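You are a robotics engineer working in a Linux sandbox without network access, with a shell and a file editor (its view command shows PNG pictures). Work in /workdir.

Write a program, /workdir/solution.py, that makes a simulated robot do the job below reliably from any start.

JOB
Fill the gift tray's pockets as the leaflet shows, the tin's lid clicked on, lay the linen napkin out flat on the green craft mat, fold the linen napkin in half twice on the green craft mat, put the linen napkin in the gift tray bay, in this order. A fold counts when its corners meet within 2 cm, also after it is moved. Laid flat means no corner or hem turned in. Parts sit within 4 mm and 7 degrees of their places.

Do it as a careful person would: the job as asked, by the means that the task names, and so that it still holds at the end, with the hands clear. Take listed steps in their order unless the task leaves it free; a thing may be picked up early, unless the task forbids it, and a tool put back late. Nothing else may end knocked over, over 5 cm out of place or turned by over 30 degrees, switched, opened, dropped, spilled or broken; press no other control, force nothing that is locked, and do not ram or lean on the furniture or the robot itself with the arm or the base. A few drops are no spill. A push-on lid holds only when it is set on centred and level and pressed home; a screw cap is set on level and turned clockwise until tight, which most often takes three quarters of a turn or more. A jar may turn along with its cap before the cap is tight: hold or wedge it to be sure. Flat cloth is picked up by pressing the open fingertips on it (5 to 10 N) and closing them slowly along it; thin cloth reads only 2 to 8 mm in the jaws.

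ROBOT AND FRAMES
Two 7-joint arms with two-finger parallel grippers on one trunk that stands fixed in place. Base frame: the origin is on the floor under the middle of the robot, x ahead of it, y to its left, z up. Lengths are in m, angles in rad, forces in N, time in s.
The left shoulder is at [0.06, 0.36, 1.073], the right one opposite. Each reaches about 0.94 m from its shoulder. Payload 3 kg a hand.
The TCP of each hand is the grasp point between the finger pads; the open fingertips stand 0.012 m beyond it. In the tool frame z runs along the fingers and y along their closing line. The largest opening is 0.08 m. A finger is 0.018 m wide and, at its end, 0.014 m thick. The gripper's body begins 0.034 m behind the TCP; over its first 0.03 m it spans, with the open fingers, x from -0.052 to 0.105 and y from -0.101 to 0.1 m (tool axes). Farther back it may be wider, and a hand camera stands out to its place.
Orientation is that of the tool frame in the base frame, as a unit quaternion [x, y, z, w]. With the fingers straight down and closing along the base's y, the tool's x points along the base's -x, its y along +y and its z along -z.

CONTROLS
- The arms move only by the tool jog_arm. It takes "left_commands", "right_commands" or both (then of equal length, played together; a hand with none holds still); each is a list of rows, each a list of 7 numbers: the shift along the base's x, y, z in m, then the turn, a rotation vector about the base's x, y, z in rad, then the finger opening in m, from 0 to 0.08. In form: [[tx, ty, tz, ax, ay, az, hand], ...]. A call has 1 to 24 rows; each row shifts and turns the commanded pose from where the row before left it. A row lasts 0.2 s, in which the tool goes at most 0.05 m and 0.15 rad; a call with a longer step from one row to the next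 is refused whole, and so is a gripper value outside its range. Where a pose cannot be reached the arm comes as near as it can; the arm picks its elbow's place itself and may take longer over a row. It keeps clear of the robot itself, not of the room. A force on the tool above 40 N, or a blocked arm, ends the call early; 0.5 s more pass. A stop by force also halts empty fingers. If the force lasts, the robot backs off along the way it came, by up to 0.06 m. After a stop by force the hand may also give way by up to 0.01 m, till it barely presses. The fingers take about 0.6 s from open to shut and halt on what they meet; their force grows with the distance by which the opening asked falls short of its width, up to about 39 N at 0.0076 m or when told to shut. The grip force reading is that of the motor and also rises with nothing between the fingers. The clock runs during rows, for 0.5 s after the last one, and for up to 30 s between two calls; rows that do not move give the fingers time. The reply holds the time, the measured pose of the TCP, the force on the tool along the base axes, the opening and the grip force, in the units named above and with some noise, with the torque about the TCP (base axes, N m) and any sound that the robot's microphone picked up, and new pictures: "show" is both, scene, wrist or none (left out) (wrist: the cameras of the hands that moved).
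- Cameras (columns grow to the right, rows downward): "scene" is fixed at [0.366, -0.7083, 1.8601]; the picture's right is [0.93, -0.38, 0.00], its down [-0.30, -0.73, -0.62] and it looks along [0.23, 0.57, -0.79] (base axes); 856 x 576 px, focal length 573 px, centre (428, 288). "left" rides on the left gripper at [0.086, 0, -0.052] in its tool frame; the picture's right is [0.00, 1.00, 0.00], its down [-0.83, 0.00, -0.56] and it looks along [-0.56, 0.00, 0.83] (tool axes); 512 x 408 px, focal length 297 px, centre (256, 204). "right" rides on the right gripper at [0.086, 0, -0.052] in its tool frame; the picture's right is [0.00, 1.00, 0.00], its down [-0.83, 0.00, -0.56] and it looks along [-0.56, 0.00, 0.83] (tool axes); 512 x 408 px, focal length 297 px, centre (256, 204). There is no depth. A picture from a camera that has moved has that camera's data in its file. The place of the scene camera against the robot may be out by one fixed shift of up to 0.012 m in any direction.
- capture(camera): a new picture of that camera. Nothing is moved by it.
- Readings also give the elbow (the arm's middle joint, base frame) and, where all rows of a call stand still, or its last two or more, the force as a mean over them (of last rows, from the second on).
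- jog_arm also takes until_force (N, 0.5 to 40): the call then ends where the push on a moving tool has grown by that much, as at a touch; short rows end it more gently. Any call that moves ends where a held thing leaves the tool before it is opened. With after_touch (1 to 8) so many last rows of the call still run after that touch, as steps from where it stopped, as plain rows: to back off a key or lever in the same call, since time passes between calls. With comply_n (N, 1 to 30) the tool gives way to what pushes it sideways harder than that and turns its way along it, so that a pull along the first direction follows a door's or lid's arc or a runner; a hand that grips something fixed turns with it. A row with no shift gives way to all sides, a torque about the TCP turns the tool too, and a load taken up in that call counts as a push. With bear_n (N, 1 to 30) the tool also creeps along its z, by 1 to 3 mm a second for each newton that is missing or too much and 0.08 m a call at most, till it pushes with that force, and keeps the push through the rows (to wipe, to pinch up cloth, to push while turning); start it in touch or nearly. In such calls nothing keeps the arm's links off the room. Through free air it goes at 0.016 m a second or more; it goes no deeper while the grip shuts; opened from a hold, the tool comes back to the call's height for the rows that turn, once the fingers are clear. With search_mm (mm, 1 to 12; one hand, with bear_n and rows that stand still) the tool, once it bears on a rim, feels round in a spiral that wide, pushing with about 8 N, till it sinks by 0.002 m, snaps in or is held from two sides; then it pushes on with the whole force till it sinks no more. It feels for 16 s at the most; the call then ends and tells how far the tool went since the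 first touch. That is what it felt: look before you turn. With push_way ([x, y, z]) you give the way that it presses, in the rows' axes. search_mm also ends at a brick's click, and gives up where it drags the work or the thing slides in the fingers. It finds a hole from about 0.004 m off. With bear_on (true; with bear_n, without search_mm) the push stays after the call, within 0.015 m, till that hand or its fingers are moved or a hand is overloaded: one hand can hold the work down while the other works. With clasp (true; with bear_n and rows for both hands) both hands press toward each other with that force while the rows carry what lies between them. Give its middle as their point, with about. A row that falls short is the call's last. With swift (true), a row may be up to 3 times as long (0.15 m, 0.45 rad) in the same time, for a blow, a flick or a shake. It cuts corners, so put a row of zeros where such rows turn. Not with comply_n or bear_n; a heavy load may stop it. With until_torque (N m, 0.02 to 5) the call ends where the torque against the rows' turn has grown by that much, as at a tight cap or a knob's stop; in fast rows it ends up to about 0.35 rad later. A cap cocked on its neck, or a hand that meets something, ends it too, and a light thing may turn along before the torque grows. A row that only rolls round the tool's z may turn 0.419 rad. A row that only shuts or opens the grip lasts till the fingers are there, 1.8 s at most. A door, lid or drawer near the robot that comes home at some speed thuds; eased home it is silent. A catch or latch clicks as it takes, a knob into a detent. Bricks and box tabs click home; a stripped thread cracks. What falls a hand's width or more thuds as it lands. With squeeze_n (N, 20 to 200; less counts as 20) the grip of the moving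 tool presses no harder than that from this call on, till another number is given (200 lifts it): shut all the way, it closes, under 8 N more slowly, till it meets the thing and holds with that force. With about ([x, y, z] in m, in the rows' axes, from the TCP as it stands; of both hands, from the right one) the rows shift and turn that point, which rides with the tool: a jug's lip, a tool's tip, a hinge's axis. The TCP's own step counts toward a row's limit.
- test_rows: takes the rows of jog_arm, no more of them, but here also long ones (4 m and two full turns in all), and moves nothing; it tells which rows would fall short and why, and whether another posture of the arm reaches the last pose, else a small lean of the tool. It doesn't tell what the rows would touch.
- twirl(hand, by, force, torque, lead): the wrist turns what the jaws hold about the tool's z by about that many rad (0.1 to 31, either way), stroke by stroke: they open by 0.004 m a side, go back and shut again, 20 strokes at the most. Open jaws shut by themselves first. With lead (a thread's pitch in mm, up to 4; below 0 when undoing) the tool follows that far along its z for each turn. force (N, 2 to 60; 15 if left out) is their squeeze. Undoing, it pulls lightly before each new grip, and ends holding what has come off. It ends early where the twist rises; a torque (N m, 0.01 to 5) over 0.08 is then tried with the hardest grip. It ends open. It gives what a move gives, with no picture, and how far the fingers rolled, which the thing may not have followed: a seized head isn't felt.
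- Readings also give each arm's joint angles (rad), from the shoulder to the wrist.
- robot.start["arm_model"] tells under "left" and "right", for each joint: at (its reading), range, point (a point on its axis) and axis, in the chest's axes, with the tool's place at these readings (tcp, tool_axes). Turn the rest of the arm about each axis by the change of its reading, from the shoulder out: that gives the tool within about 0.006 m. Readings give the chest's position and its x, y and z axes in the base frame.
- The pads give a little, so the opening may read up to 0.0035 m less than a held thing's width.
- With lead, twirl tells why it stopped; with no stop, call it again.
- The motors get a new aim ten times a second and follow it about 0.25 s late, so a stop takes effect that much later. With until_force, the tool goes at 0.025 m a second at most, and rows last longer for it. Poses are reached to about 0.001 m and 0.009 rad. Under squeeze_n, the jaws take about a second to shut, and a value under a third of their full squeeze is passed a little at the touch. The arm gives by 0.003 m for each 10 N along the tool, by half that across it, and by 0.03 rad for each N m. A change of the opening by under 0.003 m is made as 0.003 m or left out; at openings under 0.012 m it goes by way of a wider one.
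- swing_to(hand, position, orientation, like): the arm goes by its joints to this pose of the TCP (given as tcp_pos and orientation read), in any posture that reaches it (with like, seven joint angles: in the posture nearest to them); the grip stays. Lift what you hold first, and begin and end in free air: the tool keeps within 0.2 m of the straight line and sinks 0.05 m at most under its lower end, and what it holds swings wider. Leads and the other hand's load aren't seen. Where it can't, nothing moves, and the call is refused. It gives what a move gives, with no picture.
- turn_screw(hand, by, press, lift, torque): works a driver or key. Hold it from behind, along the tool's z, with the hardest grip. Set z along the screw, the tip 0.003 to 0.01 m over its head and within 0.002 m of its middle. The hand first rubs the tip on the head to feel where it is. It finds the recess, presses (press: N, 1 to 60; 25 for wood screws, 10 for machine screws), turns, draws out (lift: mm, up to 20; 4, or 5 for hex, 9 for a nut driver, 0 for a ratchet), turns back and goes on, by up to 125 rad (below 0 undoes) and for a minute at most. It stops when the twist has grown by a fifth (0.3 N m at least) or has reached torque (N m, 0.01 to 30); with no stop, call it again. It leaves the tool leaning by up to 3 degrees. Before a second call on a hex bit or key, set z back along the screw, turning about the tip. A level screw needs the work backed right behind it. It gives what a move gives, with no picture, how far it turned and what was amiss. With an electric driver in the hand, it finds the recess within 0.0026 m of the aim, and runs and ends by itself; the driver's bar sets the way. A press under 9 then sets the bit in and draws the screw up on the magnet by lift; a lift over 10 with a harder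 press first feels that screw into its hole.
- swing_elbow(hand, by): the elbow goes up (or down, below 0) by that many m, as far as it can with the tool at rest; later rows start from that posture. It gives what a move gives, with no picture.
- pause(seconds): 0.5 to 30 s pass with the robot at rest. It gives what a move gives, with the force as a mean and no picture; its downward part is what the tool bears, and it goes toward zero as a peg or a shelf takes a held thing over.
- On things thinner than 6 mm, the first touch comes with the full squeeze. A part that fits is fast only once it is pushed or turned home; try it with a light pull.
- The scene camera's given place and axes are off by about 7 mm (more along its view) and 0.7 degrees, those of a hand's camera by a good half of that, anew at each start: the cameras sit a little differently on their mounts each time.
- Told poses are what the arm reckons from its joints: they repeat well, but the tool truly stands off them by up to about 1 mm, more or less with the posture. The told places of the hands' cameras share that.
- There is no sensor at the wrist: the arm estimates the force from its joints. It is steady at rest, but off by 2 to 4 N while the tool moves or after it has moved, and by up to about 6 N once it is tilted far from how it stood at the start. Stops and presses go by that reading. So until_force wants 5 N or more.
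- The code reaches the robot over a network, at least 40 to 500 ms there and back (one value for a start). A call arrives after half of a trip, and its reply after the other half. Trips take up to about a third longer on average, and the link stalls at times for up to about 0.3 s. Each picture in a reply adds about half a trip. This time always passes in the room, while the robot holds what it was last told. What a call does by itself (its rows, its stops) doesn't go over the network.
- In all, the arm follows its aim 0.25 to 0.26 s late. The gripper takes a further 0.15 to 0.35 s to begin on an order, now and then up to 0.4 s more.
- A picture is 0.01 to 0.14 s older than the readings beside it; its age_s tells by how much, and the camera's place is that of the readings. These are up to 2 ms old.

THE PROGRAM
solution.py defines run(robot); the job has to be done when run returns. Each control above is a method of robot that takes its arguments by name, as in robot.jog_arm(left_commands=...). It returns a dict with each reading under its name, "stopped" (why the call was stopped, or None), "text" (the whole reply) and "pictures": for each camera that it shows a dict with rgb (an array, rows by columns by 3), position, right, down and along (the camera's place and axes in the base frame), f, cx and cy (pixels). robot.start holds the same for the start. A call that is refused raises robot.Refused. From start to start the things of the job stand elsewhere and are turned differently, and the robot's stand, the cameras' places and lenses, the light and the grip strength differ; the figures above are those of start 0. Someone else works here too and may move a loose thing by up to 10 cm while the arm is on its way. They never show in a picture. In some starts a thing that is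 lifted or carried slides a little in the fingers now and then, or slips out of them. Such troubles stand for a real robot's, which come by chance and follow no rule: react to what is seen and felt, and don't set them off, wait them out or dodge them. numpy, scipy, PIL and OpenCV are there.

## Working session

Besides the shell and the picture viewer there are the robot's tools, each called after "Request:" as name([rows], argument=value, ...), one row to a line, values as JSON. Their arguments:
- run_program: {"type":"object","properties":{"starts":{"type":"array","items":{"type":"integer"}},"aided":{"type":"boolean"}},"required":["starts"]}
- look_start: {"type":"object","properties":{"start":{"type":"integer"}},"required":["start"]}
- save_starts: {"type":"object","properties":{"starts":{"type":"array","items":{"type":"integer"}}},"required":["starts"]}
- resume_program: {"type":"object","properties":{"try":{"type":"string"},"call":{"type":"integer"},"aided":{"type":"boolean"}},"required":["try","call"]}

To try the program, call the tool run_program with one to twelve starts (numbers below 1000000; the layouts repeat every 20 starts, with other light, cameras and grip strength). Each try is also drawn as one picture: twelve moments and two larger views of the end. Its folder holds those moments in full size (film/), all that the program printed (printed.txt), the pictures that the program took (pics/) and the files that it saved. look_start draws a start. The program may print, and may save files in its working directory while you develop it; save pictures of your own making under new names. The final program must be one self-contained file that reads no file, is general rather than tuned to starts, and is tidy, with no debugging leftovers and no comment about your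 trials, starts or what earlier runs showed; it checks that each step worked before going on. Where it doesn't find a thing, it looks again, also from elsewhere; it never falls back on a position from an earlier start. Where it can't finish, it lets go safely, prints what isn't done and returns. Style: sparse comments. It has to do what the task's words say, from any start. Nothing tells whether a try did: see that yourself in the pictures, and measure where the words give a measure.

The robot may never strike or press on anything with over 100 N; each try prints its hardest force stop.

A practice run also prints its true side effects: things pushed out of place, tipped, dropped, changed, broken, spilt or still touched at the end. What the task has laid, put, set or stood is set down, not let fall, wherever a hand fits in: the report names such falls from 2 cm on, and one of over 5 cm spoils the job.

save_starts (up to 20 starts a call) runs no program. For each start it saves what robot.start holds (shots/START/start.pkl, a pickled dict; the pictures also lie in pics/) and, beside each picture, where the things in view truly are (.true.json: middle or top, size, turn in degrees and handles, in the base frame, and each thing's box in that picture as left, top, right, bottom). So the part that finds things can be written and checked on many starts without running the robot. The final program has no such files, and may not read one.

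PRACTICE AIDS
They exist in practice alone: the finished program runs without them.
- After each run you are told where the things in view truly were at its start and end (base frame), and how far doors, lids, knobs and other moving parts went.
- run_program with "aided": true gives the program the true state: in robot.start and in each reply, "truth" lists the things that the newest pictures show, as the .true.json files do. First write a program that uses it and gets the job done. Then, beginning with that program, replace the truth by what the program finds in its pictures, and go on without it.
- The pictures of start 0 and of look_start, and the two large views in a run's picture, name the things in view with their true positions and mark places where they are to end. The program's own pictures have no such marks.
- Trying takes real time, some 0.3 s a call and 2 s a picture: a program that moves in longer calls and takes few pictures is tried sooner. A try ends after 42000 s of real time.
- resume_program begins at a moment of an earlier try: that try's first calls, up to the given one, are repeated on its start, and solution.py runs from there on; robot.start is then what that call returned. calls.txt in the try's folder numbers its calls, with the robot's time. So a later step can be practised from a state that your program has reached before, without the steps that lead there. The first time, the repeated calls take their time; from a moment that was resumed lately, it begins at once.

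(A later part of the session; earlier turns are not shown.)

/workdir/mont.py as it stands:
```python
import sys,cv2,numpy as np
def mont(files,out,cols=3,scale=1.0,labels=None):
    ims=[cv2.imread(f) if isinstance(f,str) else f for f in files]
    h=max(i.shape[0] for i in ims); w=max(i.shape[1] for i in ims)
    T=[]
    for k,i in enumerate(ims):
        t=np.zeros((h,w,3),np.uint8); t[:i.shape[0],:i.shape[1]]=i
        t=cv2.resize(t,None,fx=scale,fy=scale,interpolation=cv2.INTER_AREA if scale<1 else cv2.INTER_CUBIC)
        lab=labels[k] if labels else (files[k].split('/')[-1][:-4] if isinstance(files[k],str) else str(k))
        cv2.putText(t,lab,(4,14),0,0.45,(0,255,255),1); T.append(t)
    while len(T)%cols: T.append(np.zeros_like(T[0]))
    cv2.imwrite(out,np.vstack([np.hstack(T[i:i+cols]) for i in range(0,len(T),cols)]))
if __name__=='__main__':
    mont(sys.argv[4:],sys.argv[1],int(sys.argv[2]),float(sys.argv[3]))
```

View /workdir/v/a.png

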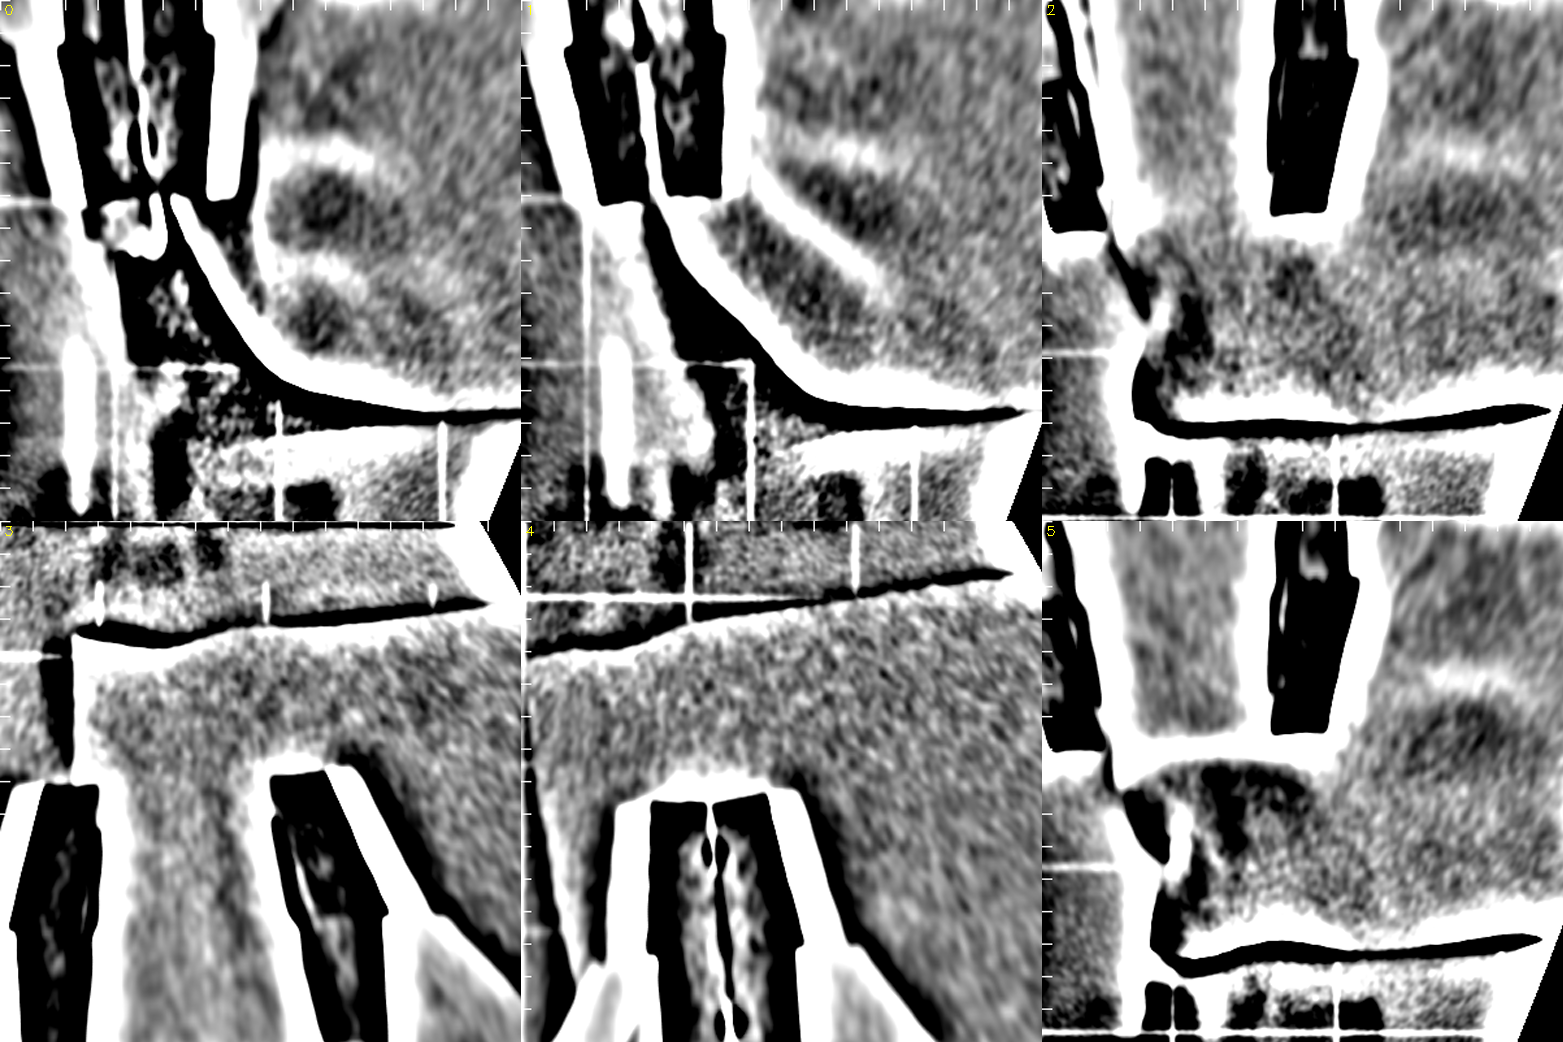

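```bash
cd /workdir; ls; ls src; wc -l src/*.py; cat b.sh; cat src/core.py
```

```text
__pycache__
an1.py
an2.py
an3.py
an4.py
b.sh
lg.sh
mock.py
mockdir
mont.py
pics
runs
shots
solution.py
src
start0
t_col.py
t_out.py
tools.py
v
cloth.py
cloth_old.py
cloth_v2.py
core.py
dbg.py
see_cloth.py
x0.py
x1.py
x10.py
x11.py
x12.py
x13.py
x14.py
x15.py
x16.py
x2.py
x3.py
x4.py
x5.py
x6.py
x7.py
x8.py
x9.py
xc.py
xlib.py
xlib2.py
   436 src/cloth.py
   291 src/cloth_old.py
   383 src/cloth_v2.py
   258 src/core.py
    43 src/dbg.py
   161 src/see_cloth.py
    46 src/x0.py
    23 src/x1.py
    64 src/x10.py
    25 src/x11.py
    23 src/x12.py
    51 src/x13.py
    13 src/x14.py
    21 src/x15.py
    16 src/x16.py
    49 src/x2.py
   105 src/x3.py
    34 src/x4.py
    25 src/x5.py
     7 src/x6.py
    57 src/x7.py
    44 src/x8.py
    37 src/x9.py
    52 src/xc.py
    61 src/xlib.py
    92 src/xlib2.py
  2417 total
#!/bin/bash
cd /workdir/src; cat core.py see_cloth.py cloth.py dbg.py xlib2.py $1.py > ../solution.py; python3 -m py_compile ../solution.py
"""Packs the gift tray, then lays out, folds and stows the napkin."""
import itertools

import cv2
import numpy as np
from scipy import ndimage
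from scipy.optimize import least_squares
from scipy.spatial.transform import Rotation as Rot

HANDS = ("left", "right")
BENCH = 0.74
TIPS = 0.012
OPEN = 0.08
DOWN = Rot.from_quat([0, 1, 0, 0])
UP = np.array([0.0, 0.0, 1.0])
CAMERA_AT = np.array([0.086, 0.0, -0.052])
SHOULDER = {"left": np.array([0.06, 0.36, 1.073]), "right": np.array([0.06, -0.36, 1.073])}
norm = np.linalg.norm


class Trouble(Exception):
    """A step did not work."""


# ---------------------------------------------------------------- geometry

def unit(v):
    v = np.asarray(v, float)
    return v / max(norm(v), 1e-12)


def heading(angle):
    return np.array([np.cos(angle), np.sin(angle)])


def bearing(v):
    return float(np.arctan2(v[1], v[0]))


def across(v):
    return np.array([-v[1], v[0]])


def wrap(angle, period=2 * np.pi):
    return (angle + period / 2) % period - period / 2


def at(xy, z):
    return np.array([xy[0], xy[1], z], float)


def upright(yaw=0.0, lean=0.0):
    """Fingers down, the camera behind the heading yaw, fingertips swung ahead by lean."""
    return Rot.from_euler("z", yaw) * Rot.from_euler("y", -lean) * DOWN


def radial(hand, xy):
    return bearing(np.asarray(xy)[:2] - SHOULDER[hand][:2])


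def stretch(hand, pos, rot):
    """Distance from the shoulder to the wrist."""
    z = rot.apply(UP)
    v = np.asarray(pos) - 0.207 * z - SHOULDER[hand]
    axial = v @ z
    return float(np.hypot(axial, norm(v - axial * z) - 0.088))


def wrist_room(hand, xy, yaw):
    """Angle left to the nearer stop of the last joint; yaw is not wrapped."""
    turn = (yaw - radial(hand, xy)) * (1 if hand == "left" else -1)
    return min(2.07 - turn, turn + 3.64)


def reaching(hand, pos, wanted):
    """The orientation nearest to the wanted one that the arm reaches comfortably."""
    side = at(across(heading(radial(hand, pos))), 0.0)
    tried = []
    for lean in sorted(np.radians(np.arange(-30, 76, 2)), key=abs):
        tried.append(Rot.from_rotvec(-lean * side) * wanted)
        if 0.27 <= stretch(hand, pos, tried[-1]) <= 0.69:
            return tried[-1]
    return min(tried, key=lambda rot: abs(stretch(hand, pos, rot) - 0.5))


def in_reach(hand, pos):
    return stretch(hand, pos, reaching(hand, pos, DOWN)) <= 0.692


def easy_yaw(hand, xy, yaw, period=np.pi, turn=0.0):
    """The equivalent yaw that suits the wrist best, also after a further turn."""
    return min((yaw + k * period for k in range(-4, 5)), key=lambda y: abs(y + turn / 2 - radial(hand, xy))
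               + 30 * max(0.0, 0.3 - min(wrist_room(hand, xy, y), wrist_room(hand, xy, y + turn))))


class View:
    """A picture with the pose of its camera."""

    def __init__(self, picture, mount=None):
        self.rgb = np.asarray(picture["rgb"])
        self.told = np.array(picture["position"], float), Rot.from_matrix(
            np.array([picture["right"], picture["down"], picture["along"]], float).T).as_matrix()
        self.f, self.centre = picture["f"], np.array([picture["cx"], picture["cy"]]) - 0.5
        self.size = self.rgb.shape[1::-1]
        self.correct(np.zeros(6) if mount is None else mount)

    def correct(self, mount):
        pos, axes = self.told
        self.pos = pos + axes @ mount[:3]
        self.axes = axes @ Rot.from_rotvec(mount[3:]).as_matrix()

    def project(self, points):
        q = (np.asarray(points, float) - self.pos) @ self.axes
        return q[..., :2] / np.maximum(q[..., 2:], 1e-4) * self.f + self.centre

    def ray(self, pixels):
        q = (np.asarray(pixels, float) - self.centre) / self.f
        return np.concatenate([q, np.ones_like(q[..., :1])], -1) @ self.axes.T

    def on_plane(self, pixels, z):
        d = self.ray(pixels)
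        return self.pos + d * (z - self.pos[2]) / np.minimum(d[..., 2:], -1e-6)

    def sample(self, image, pixels):
        p = np.asarray(pixels, np.float32)
        grid = p.reshape(-1, p.shape[-2], 2)
        out = cv2.remap(image, grid[..., 0], grid[..., 1], cv2.INTER_LINEAR, borderValue=0)
        return out.reshape(p.shape[:-1] + image.shape[2:])


class Chart:
    """A level raster over the bench: columns run along x, rows along y."""

    def __init__(self, middle, half, step):
        self.step = step
        self.origin = np.asarray(middle, float)[:2] - half
        n = np.round(2 * np.broadcast_to(half, 2) / step).astype(int) + 1
        self.xy = self.origin + step * np.stack(np.meshgrid(np.arange(n[0]), np.arange(n[1])), -1)

    def draw(self, view, image, z):
        points = np.concatenate([self.xy, np.full(self.xy.shape[:2] + (1,), z)], -1)
        return view.sample(image, view.project(points))

    def world(self, cells):
        return self.origin + self.step * np.asarray(cells, float)

    def cell(self, xy):
        return (np.asarray(xy, float) - self.origin) / self.step


# ---------------------------------------------------------------- the robot

class Rig:
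    """Both arms, moved through absolute poses."""

    def __init__(self, robot):
        self.robot = robot
        self.state = dict(robot.start)
        self.grip = {h: OPEN for h in HANDS}
        self.mount = {h: np.zeros(6) for h in HANDS}
        self.heard = ""
        dbg_init(self)  #DBG
        self.aim = {h: (self.pos(h), self.rot(h)) for h in HANDS}

    def call(self, control, **arguments):
        reply = getattr(self.robot, control)(**arguments)
        self.state.update(reply)
        self.heard += "".join(line for line in reply["text"].lower().splitlines() if "sound" in line or "heard" in line)
        dbg_call(self, control, arguments, reply)  #DBG
        return reply

    def pos(self, hand):
        return np.array(self.state[hand + "_tcp_pos"], float)

    def rot(self, hand):
        return Rot.from_quat(self.state[hand + "_orientation"])

    def force(self, hand):
        return np.array(self.state[hand + "_contact_force"], float)

    def width(self, hand):
        return float(self.state[hand + "_grip_width"])

    def joints(self, hand):
        return np.array(self.state[hand + "_joint angles"], float)

    def yaw(self, hand):
        """The hand's yaw, unwrapped the way its last joint stands."""
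        y = self.rot(hand).apply([0, 1, 0])
        rough = radial(hand, self.pos(hand)) + self.joints(hand)[6] * (1 if hand == "left" else -1)
        return rough + wrap(bearing(y) - np.pi / 2 - rough)

    def look(self, hand):
        view = View(self.call("capture", camera=hand)["pictures"][hand], self.mount[hand])
        view.opening = self.width(hand)
        return view

    def play(self, rows, **options):
        """Sends rows in as many calls as needed; returns why they stopped, or None."""
        for first in range(0, len(next(iter(rows.values()))), 24):
            batch = {h: np.array(r[first:first + 24], float) for h, r in rows.items()}
            stopped = self.call("jog_arm", **{h + "_commands": r.tolist() for h, r in batch.items()}, **options)["stopped"]
            for h, r in batch.items():
                pos, rot = self.aim[h]
                for row in r:
                    pos, rot = pos + row[:3], Rot.from_rotvec(row[3:6]) * rot
                self.aim[h] = pos, rot
                if not stopped and (norm(pos - self.pos(h)) > 0.014 or (rot * self.rot(h).inv()).magnitude() > 0.12):
                    stopped = "fell short"
                    log("FELL SHORT", h, pos)  #DBG
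            if stopped:
                self.aim.update({h: (self.pos(h), self.rot(h)) for h in rows})
                return stopped
        return None

    def settle(self, *hands):
        """At rest in free air, the measured pose is the commanded one."""
        self.aim.update({h: (self.pos(h), self.rot(h)) for h in hands})

    def travel(self, *stations, pace=0.048, **options):
        """Each station maps hands to (position, orientation, opening); None keeps a value."""
        hands = [h for h in HANDS if any(h in s for s in stations)]
        now = dict(self.aim)
        rows = {h: [] for h in hands}
        for station in stations:
            steps = {}
            for h in hands:
                pos, rot, grip = (*station.get(h, ()), None, None, None)[:3]
                pos = now[h][0] if pos is None else np.asarray(pos, float)
                rot = now[h][1] if rot is None else rot
                if grip is not None:
                    self.grip[h] = float(np.clip(grip, 0.0, OPEN))
                steps[h] = np.r_[pos - now[h][0], (rot * now[h][1].inv()).as_rotvec()]
                now[h] = pos, rot
            need = max(max(norm(s[:3]) / station.get("pace", pace), norm(s[3:]) / 0.145) for s in steps.values())
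            n = max(int(np.ceil(need)), station.get("rows", 1))
            for h in hands:
                rows[h] += [np.r_[steps[h] / n, self.grip[h]]] * n
        return self.play(rows, **options)

    def route(self, hand, pos, yaw, lean=None, grip=None):
        """Stations of a straight move in which the wrist turns the way its joint allows."""
        start, pos, yaw0 = self.pos(hand), np.asarray(pos, float), self.yaw(hand)
        goal = reaching(hand, pos, upright(yaw)) if lean is None else upright(yaw, lean)
        tilt0 = (upright(yaw0).inv() * self.rot(hand)).as_rotvec()
        tilt1 = (upright(yaw).inv() * goal).as_rotvec()
        n = int(np.ceil(abs(yaw - yaw0) / 1.4)) or 1
        return [{hand: (start + t * (pos - start),
                        upright(yaw0 + t * (yaw - yaw0)) * Rot.from_rotvec(tilt0 + t * (tilt1 - tilt0)), grip)}
                for t in np.arange(1, n + 1) / n]

    def go(self, hand, pos=None, rot=None, grip=None, **options):
        return self.travel({hand: (pos, rot, grip)}, **options)


def viewpoint(camera, yaw, lean):
    """Where the TCP is when the hand's camera is at this place."""
    return np.asarray(camera, float) - upright(yaw, lean).apply(CAMERA_AT)
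```

```bash
cd /workdir; cat src/see_cloth.py; cat src/dbg.py; cat tools.py; cat lg.sh
```

```text
# ---------------------------------------------------------------- seeing the mat and the napkin

MAT = 0.742
SIDE = 0.335


def redness(rgb):
    light = np.log(cv2.GaussianBlur(rgb.astype(np.float32), (0, 0), 0.8) + 4)
    return light[..., 0] - light[..., 1]


def grown(mask, by):
    return cv2.dilate(mask.astype(np.uint8), cv2.getStructuringElement(cv2.MORPH_ELLIPSE, (2 * by + 1,) * 2)) > 0


def biggest(mask, weight=None):
    labels, count = ndimage.label(mask)
    if not count:
        return mask
    return labels == 1 + np.argmax(ndimage.sum(mask if weight is None else weight, labels, range(1, count + 1)))


def hidden(view):
    """Pixels behind the hand's own fingers or at the picture's border."""
    mask = np.ones(view.size[::-1], np.uint8)
    mask[3:-3, 3:-3] = 0
    axes = np.array([[0, 1, 0], [-0.829, 0, -0.559], [-0.559, 0, 0.829]])
    for side in (-1, 1):
        box = np.array([[x, side * (view.opening / 2 + y), z] for x in (-0.013, 0.013) for y, z in
                        ((-0.002, 0.014), (0.018, 0.014), (-0.002, -0.034), (0.036, -0.034))])
        q = (box - CAMERA_AT) @ axes.T
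        pixels = q[:, :2] / q[:, 2:] * view.f + view.centre
        cv2.fillConvexPoly(mask, cv2.convexHull(np.int32(pixels)), 1)
    return mask > 0


class Frame:
    """A level rectangle: local x points away from the robot, local y to its left."""

    def __init__(self, centre, yaw, half):
        self.centre, self.yaw, self.half = np.asarray(centre, float), yaw, np.asarray(half, float)
        self.axes = np.array([heading(yaw), across(heading(yaw))])

    def local(self, xy):
        return (np.asarray(xy, float)[..., :2] - self.centre) @ self.axes.T

    def world(self, xy):
        return self.centre + np.asarray(xy, float) @ self.axes

    def holds(self, xy, margin=0.0):
        return np.all(np.abs(self.local(xy)) <= self.half - margin, axis=-1)


def enclosing(points):
    """The smallest Frame round the points."""
    yaw = wrap(np.radians(cv2.minAreaRect(np.float32(points) * 1000)[2]), np.pi / 2)
    turned = Frame((0, 0), yaw, (0, 0))
    low, high = turned.local(points).min(0), turned.local(points).max(0)
    return Frame(turned.world((low + high) / 2), yaw, (high - low) / 2)


def green_area(views):
    chart = Chart((0.7, 0.3), np.array([0.55, 0.75]), 0.003)
    green = sum(chart.draw(v, np.float32((redness(v.rgb) < -0.17) & (v.rgb[..., 1] > 0.97 * v.rgb[..., 2])), MAT) for v in views)
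    green = biggest(ndimage.binary_opening(green > 0.5, iterations=2))
    return enclosing(chart.xy[green]) if green.sum() > 1000 else None


def napkin_pixels(view, mat):
    red = redness(view.rgb)
    sure = ndimage.binary_opening(red > 0.56, iterations=1)
    if sure.sum() < 150:
        return None
    level = np.median(red[biggest(sure)])
    sure = ndimage.binary_opening(red > level - 0.17, iterations=1)
    grid = np.stack(np.meshgrid(np.arange(view.size[0]), np.arange(view.size[1])), -1)
    over_mat = mat.holds(view.on_plane(grid, MAT), 0.012)
    mask = sure | (over_mat & (red > level - 0.55)) | (grown(sure, 2) & (red > level - 0.28))
    return ndimage.binary_fill_holes(biggest(mask, sure))


class Corner:
    """A tip of an outline with the directions and straight lengths of its two edges."""

    def __init__(self, tip, edges, lengths, blunt):
        self.tip, self.edges, self.lengths, self.blunt = tip, edges, lengths, blunt
        self.angle = np.degrees(np.arccos(np.clip(edges[0] @ edges[1], -1, 1)))
        self.inward = unit(edges[0] + edges[1])
        self.doubt = (abs(self.angle - 90) / 14) ** 2 + (blunt / 0.006) ** 2 + (0.03 / min(lengths)) ** 2

    def edge_toward(self, xy):
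        return int(self.edges[1] @ (xy - self.tip) > self.edges[0] @ (xy - self.tip))


class Outline:
    """The napkin's outline on a level plane, in steps of 2 mm."""
    STEP = 0.002

    def __init__(self, view, mask, z):
        contour = max(cv2.findContours(cv2.resize(mask.astype(np.uint8), None, fx=2, fy=2, interpolation=cv2.INTER_NEAREST),
                                       cv2.RETR_EXTERNAL, cv2.CHAIN_APPROX_NONE)[0], key=len)[:, 0]
        cut = grown(hidden(view), 2)[contour[:, 1] // 2, contour[:, 0] // 2]
        pixels = ndimage.gaussian_filter1d((contour - 0.5) / 2, 2.0, axis=0, mode="wrap")
        points = view.on_plane(pixels, z)[:, :2]
        away = norm(points - view.pos[:2], axis=1)
        points = view.pos[:2] + (points - view.pos[:2]) * np.minimum(1, 0.9 / away)[:, None]
        path = np.r_[0, np.cumsum(norm(np.diff(points, axis=0), axis=1))]
        marks = np.arange(0, path[-1], self.STEP)
        self.points = np.stack([np.interp(marks, path, points[:, i]) for i in (0, 1)], 1)
        self.seen = np.interp(marks, path, 1.0 * (cut | (away > 0.9))) < 0.01
        moments = cv2.moments(np.float32(self.points * 1000))
        self.area = moments["m00"] / 1e6
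        self.centre = np.array([moments["m10"], moments["m01"]]) / max(moments["m00"], 1) / 1000
        self.corners = self.find_corners()

    def covers(self, xy):
        """Distance inside the outline."""
        return cv2.pointPolygonTest(np.float32(self.points * 1000), tuple(float(c) * 1000 for c in xy[:2]), True) / 1000

    def edge(self, start, way):
        """A line through the outline that leaves this index: point, direction, straight length."""
        run = (start + way * np.arange(3, min(190, len(self.points) // 2))) % len(self.points)
        points, n = self.points[run], 10
        for _ in range(4):
            middle = points[:min(n, 30)].mean(0)
            along = np.linalg.svd(points[:min(n, 30)] - middle)[2][0]
            along = along * np.sign(along @ (middle - self.points[start]) or 1)
            off = np.abs((points - middle) @ across(along)) > 0.002 + 0.06 * self.STEP * np.arange(len(run))
            n = max(int(np.argmax(np.r_[off | ~self.seen[run], True])), 4)
        return middle, along, (n + 3) * self.STEP

    def find_corners(self):
        p, corners = self.points, []
        if len(p) < 60:
            return corners
        back, ahead = np.roll(p, 9, 0) - p, np.roll(p, -9, 0) - p
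        turn = np.sign(np.sum(p[:, 0] * np.roll(p[:, 1], -1) - p[:, 1] * np.roll(p[:, 0], -1)))
        angle = np.arctan2(turn * (ahead[:, 0] * back[:, 1] - ahead[:, 1] * back[:, 0]), np.sum(back * ahead, 1)) % (2 * np.pi)
        clear = ndimage.minimum_filter1d(self.seen, 9, mode="wrap")
        for i in np.flatnonzero((angle == ndimage.minimum_filter1d(angle, 15, mode="wrap")) & (angle < 2.4) & clear):
            (p0, e0, l0), (p1, e1, l1) = self.edge(i, -1), self.edge(i, 1)
            if abs(e0 @ e1) < 0.95:
                tip = p0 + e0 * np.linalg.solve(np.array([e0, -e1]).T, p1 - p0)[0]
                blunt = norm(p - tip, axis=1).min()
                corners.append(Corner(tip if blunt < 0.008 else p[i], (e0, e1), (l0, l1), blunt))
        return corners

    def quadrangle(self):
        """The four corners of a roughly rectangular outline: near right, far right, far left, near left."""
        box = enclosing(self.points)
        local, lines = box.local(self.points), []
        for axis, side in ((1, -1), (0, 1), (1, 1), (0, -1)):
            points = self.points[(np.abs(local[:, 1 - axis]) < 0.85 * box.half[1 - axis]) & (side * local[:, axis] > box.half[axis] - 0.035)]
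            if len(points) < 20:
                return None
            vx, vy, x, y = cv2.fitLine(np.float32(points * 1000), cv2.DIST_L1, 0, 0.01, 0.001).ravel()
            lines.append(np.cross([x / 1000, y / 1000, 1], [vx, vy, 0]))
        crossings = np.cross(np.roll(lines, 1, 0), lines)
        return crossings[:, :2] / crossings[:, 2:]


# ---------------------------------------------------------------- development only
import time, json, traceback
np.set_printoptions(precision=4, suppress=True, linewidth=200)
_T0 = time.time()
_LOG = open('log.txt', 'w')
_PICS = open('pics.jsonl', 'w')
TRUTH = {}
TAG = ['']
def log(*a):
    print(*a, file=_LOG); _LOG.flush()
def tag(s):
    TAG[0] = s; log('##', s)
def _truth(reply):
    for t in reply.get('truth', []) or []:
        TRUTH[t['name']] = t
def dbg_init(rig):
    _truth(rig.robot.start); rig.ncall = 0
    if 'left_tcp_pos' not in rig.state:
        rig.call('pause', seconds=0.5)
    for h in HANDS:
        rig.grip[h] = 0.0 if rig.state[h + '_finger_force'] > 3 else min(OPEN, rig.width(h))
def dbg_call(rig, control, arguments, reply):
    rig.ncall += 1
    _truth(reply)
    for c, p in (reply.get('pictures') or {}).items():
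        n = [t for t in reply.get('truth', []) or [] if t['name'] == 'linen napkin']
        print(json.dumps(dict(call=rig.ncall, cam=c, tag=TAG[0], truth=reply.get('truth'), mount=list(rig.mount.get(c, np.zeros(6))),
              state={k: v for k, v in rig.state.items() if k.startswith(c + '_')})), file=_PICS); _PICS.flush()
        log(f'{rig.ncall} pic {c}', *([n[0]['own_corners'], n[0]['lies_open'], n[0]['top_z']] if n else []))
    if 't' in reply:
        hs = [h for h in HANDS if h + '_commands' in arguments or arguments.get('hand') == h] or HANDS
        opts = {k: v for k, v in arguments.items() if not k.endswith('_commands')}
        extra = [l for l in reply['text'].splitlines() if not l.startswith(('t:', 'left_', 'right_', 'chest', 'left joints allow', 'right joints allow'))]
        log(f"{rig.ncall} t{reply['t']:.1f} w{time.time() - _T0:.0f} {control[:3]}", opts or '',
            *[f"{h[0].upper()} {reply[h + '_tcp_pos']} F{reply[h + '_contact_force']} g{reply[h + '_grip_width']} {reply[h + '_finger_force']}N q{[round(x, 2) for x in reply[h + '_joint angles']]}" for h in hs], *extra)
def own(rig=None):
    return np.array(TRUTH['linen napkin']['own_corners'])
KEYS={0: [0.5045, 0.2239, 1.0019, 0.4455, -0.7401, 1.0078], 1: [0.4825, 0.0552, 1.001, 0.4407, -0.2865, 1.0281], 2: [0.5672, 0.1374, 1.0884, 0.4096, -0.3438, 1.0205], 3: [0.5424, 0.433, 1.0233, 0.4055, -0.0625, 1.0859], 4: [0.6522, 0.1412, 1.0043, 0.4503, -0.3028, 1.0163], 5: [0.5143, 0.1981, 1.0829, 0.4838, -0.2006, 1.0265], 6: [0.608, 0.1616, 1.0622, 0.5004, -0.2942, 0.9942], 7: [0.4968, 0.1637, 1.0355, 0.5921, -0.22, 1.0062], 8: [0.6512, 0.2378, 1.0629, 0.5819, -0.2793, 0.9965], 9: [0.6437, 0.1803, 1.0487, 0.4988, -0.2137, 0.9944], 10: [0.4718, 0.2329, 0.9857, 0.5518, -0.1617, 1.0091], 11: [0.4782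, 0.2186, 1.0223, 0.5694, -0.2033, 0.9887], 12: [0.5613, 0.2581, 1.0586, 0.5896, -0.2763, 1.0504], 13: [0.5546, 0.3562, 0.9852, 0.6297, -0.1465, 0.9944], 14: [0.568, 0.2035, 1.0897, 0.6045, -0.2814, 0.995], 15: [0.6053, 0.1941, 1.0828, 0.4809, -0.2229, 1.0728], 16: [0.6344, 0.2862, 1.0479, 0.4961, -0.2771, 1.0092], 17: [0.5786, 0.2273, 1.0855, 0.5713, -0.245, 1.069], 18: [0.602, 0.3055, 1.054, 0.5494, -0.2562, 1.0914], 19: [0.4819, 0.0565, 1.0174, 0.5727, -0.3296, 1.0744]}
def which(robot):
    v = np.array(robot.start['left_tcp_pos'] + robot.start['right_tcp_pos'])
    return min(KEYS, key=lambda k: np.abs(v - KEYS[k]).sum())
import json,glob,os,sys,pickle,cv2,numpy as np
from mont import mont
np.set_printoptions(precision=4,suppress=True,linewidth=200)
def loadpic(png):
    p=json.load(open(png[:-4]+'.json')); p['rgb']=cv2.imread(png)[:,:,::-1].copy(); p['file']=png; return p
def pics(run):
    files=sorted([f for f in glob.glob(run+'/pics/*.png') if not os.path.basename(f).startswith('000_')],key=lambda f:int(os.path.basename(f).split('_')[0]))
    meta=[json.loads(l) for l in open(run+'/pics.jsonl')] if os.path.exists(run+'/pics.jsonl') else []
    files=files[len(files)-len(meta):] if meta else files
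    return [dict(m,file=f) for f,m in zip(files,meta)]
def load(mods):
    g={}
    src=''.join(open(f'/workdir/src/{m}.py').read() for m in mods)
    g.update(log=lambda *a:None,tag=lambda s:None,dump=lambda *a,**k:None)
    exec(compile(src,'src','exec'),g); return g
def sheet(runs,tags,out,cols=None,scale=0.5,cams=('left','right')):
    F=[];L=[]
    for r in runs:
        for p in pics(r):
            if p['cam'] in cams and (tags is None or any(p['tag']==t or (t.endswith('*') and p['tag'].startswith(t[:-1])) for t in tags)):
                F.append(p['file']);L.append(f"{r.split('start')[-1]} {p['tag']} #{p['call']}{p['cam'][0]}")
    mont(F,out,cols or 6,scale,L)
if __name__=='__main__':
    runs=sorted(sum([glob.glob('runs/'+x) for x in sys.argv[1].split(',')],[]),key=lambda r:(r.split('_')[0],int(''.join(c for c in r.split('start')[-1].split('_')[0] if c.isdigit()) or 0)))
    sheet(runs,None if sys.argv[2]=='all' else sys.argv[2].split(','),'v/a.png',int(sys.argv[3]),float(sys.argv[4]))
#!/bin/bash
sed -E 's/ q\[[^]]*\]//g; s/\{.seconds.: 0.5\}//; s/stops so far: [0-9]+, the hardest at [0-9]+ N//; s/hand out of reach, approached as far as the arm can/OOR/; s/ w[0-9]+ jog//' "$@" | cut -c1-${W:-200}
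```

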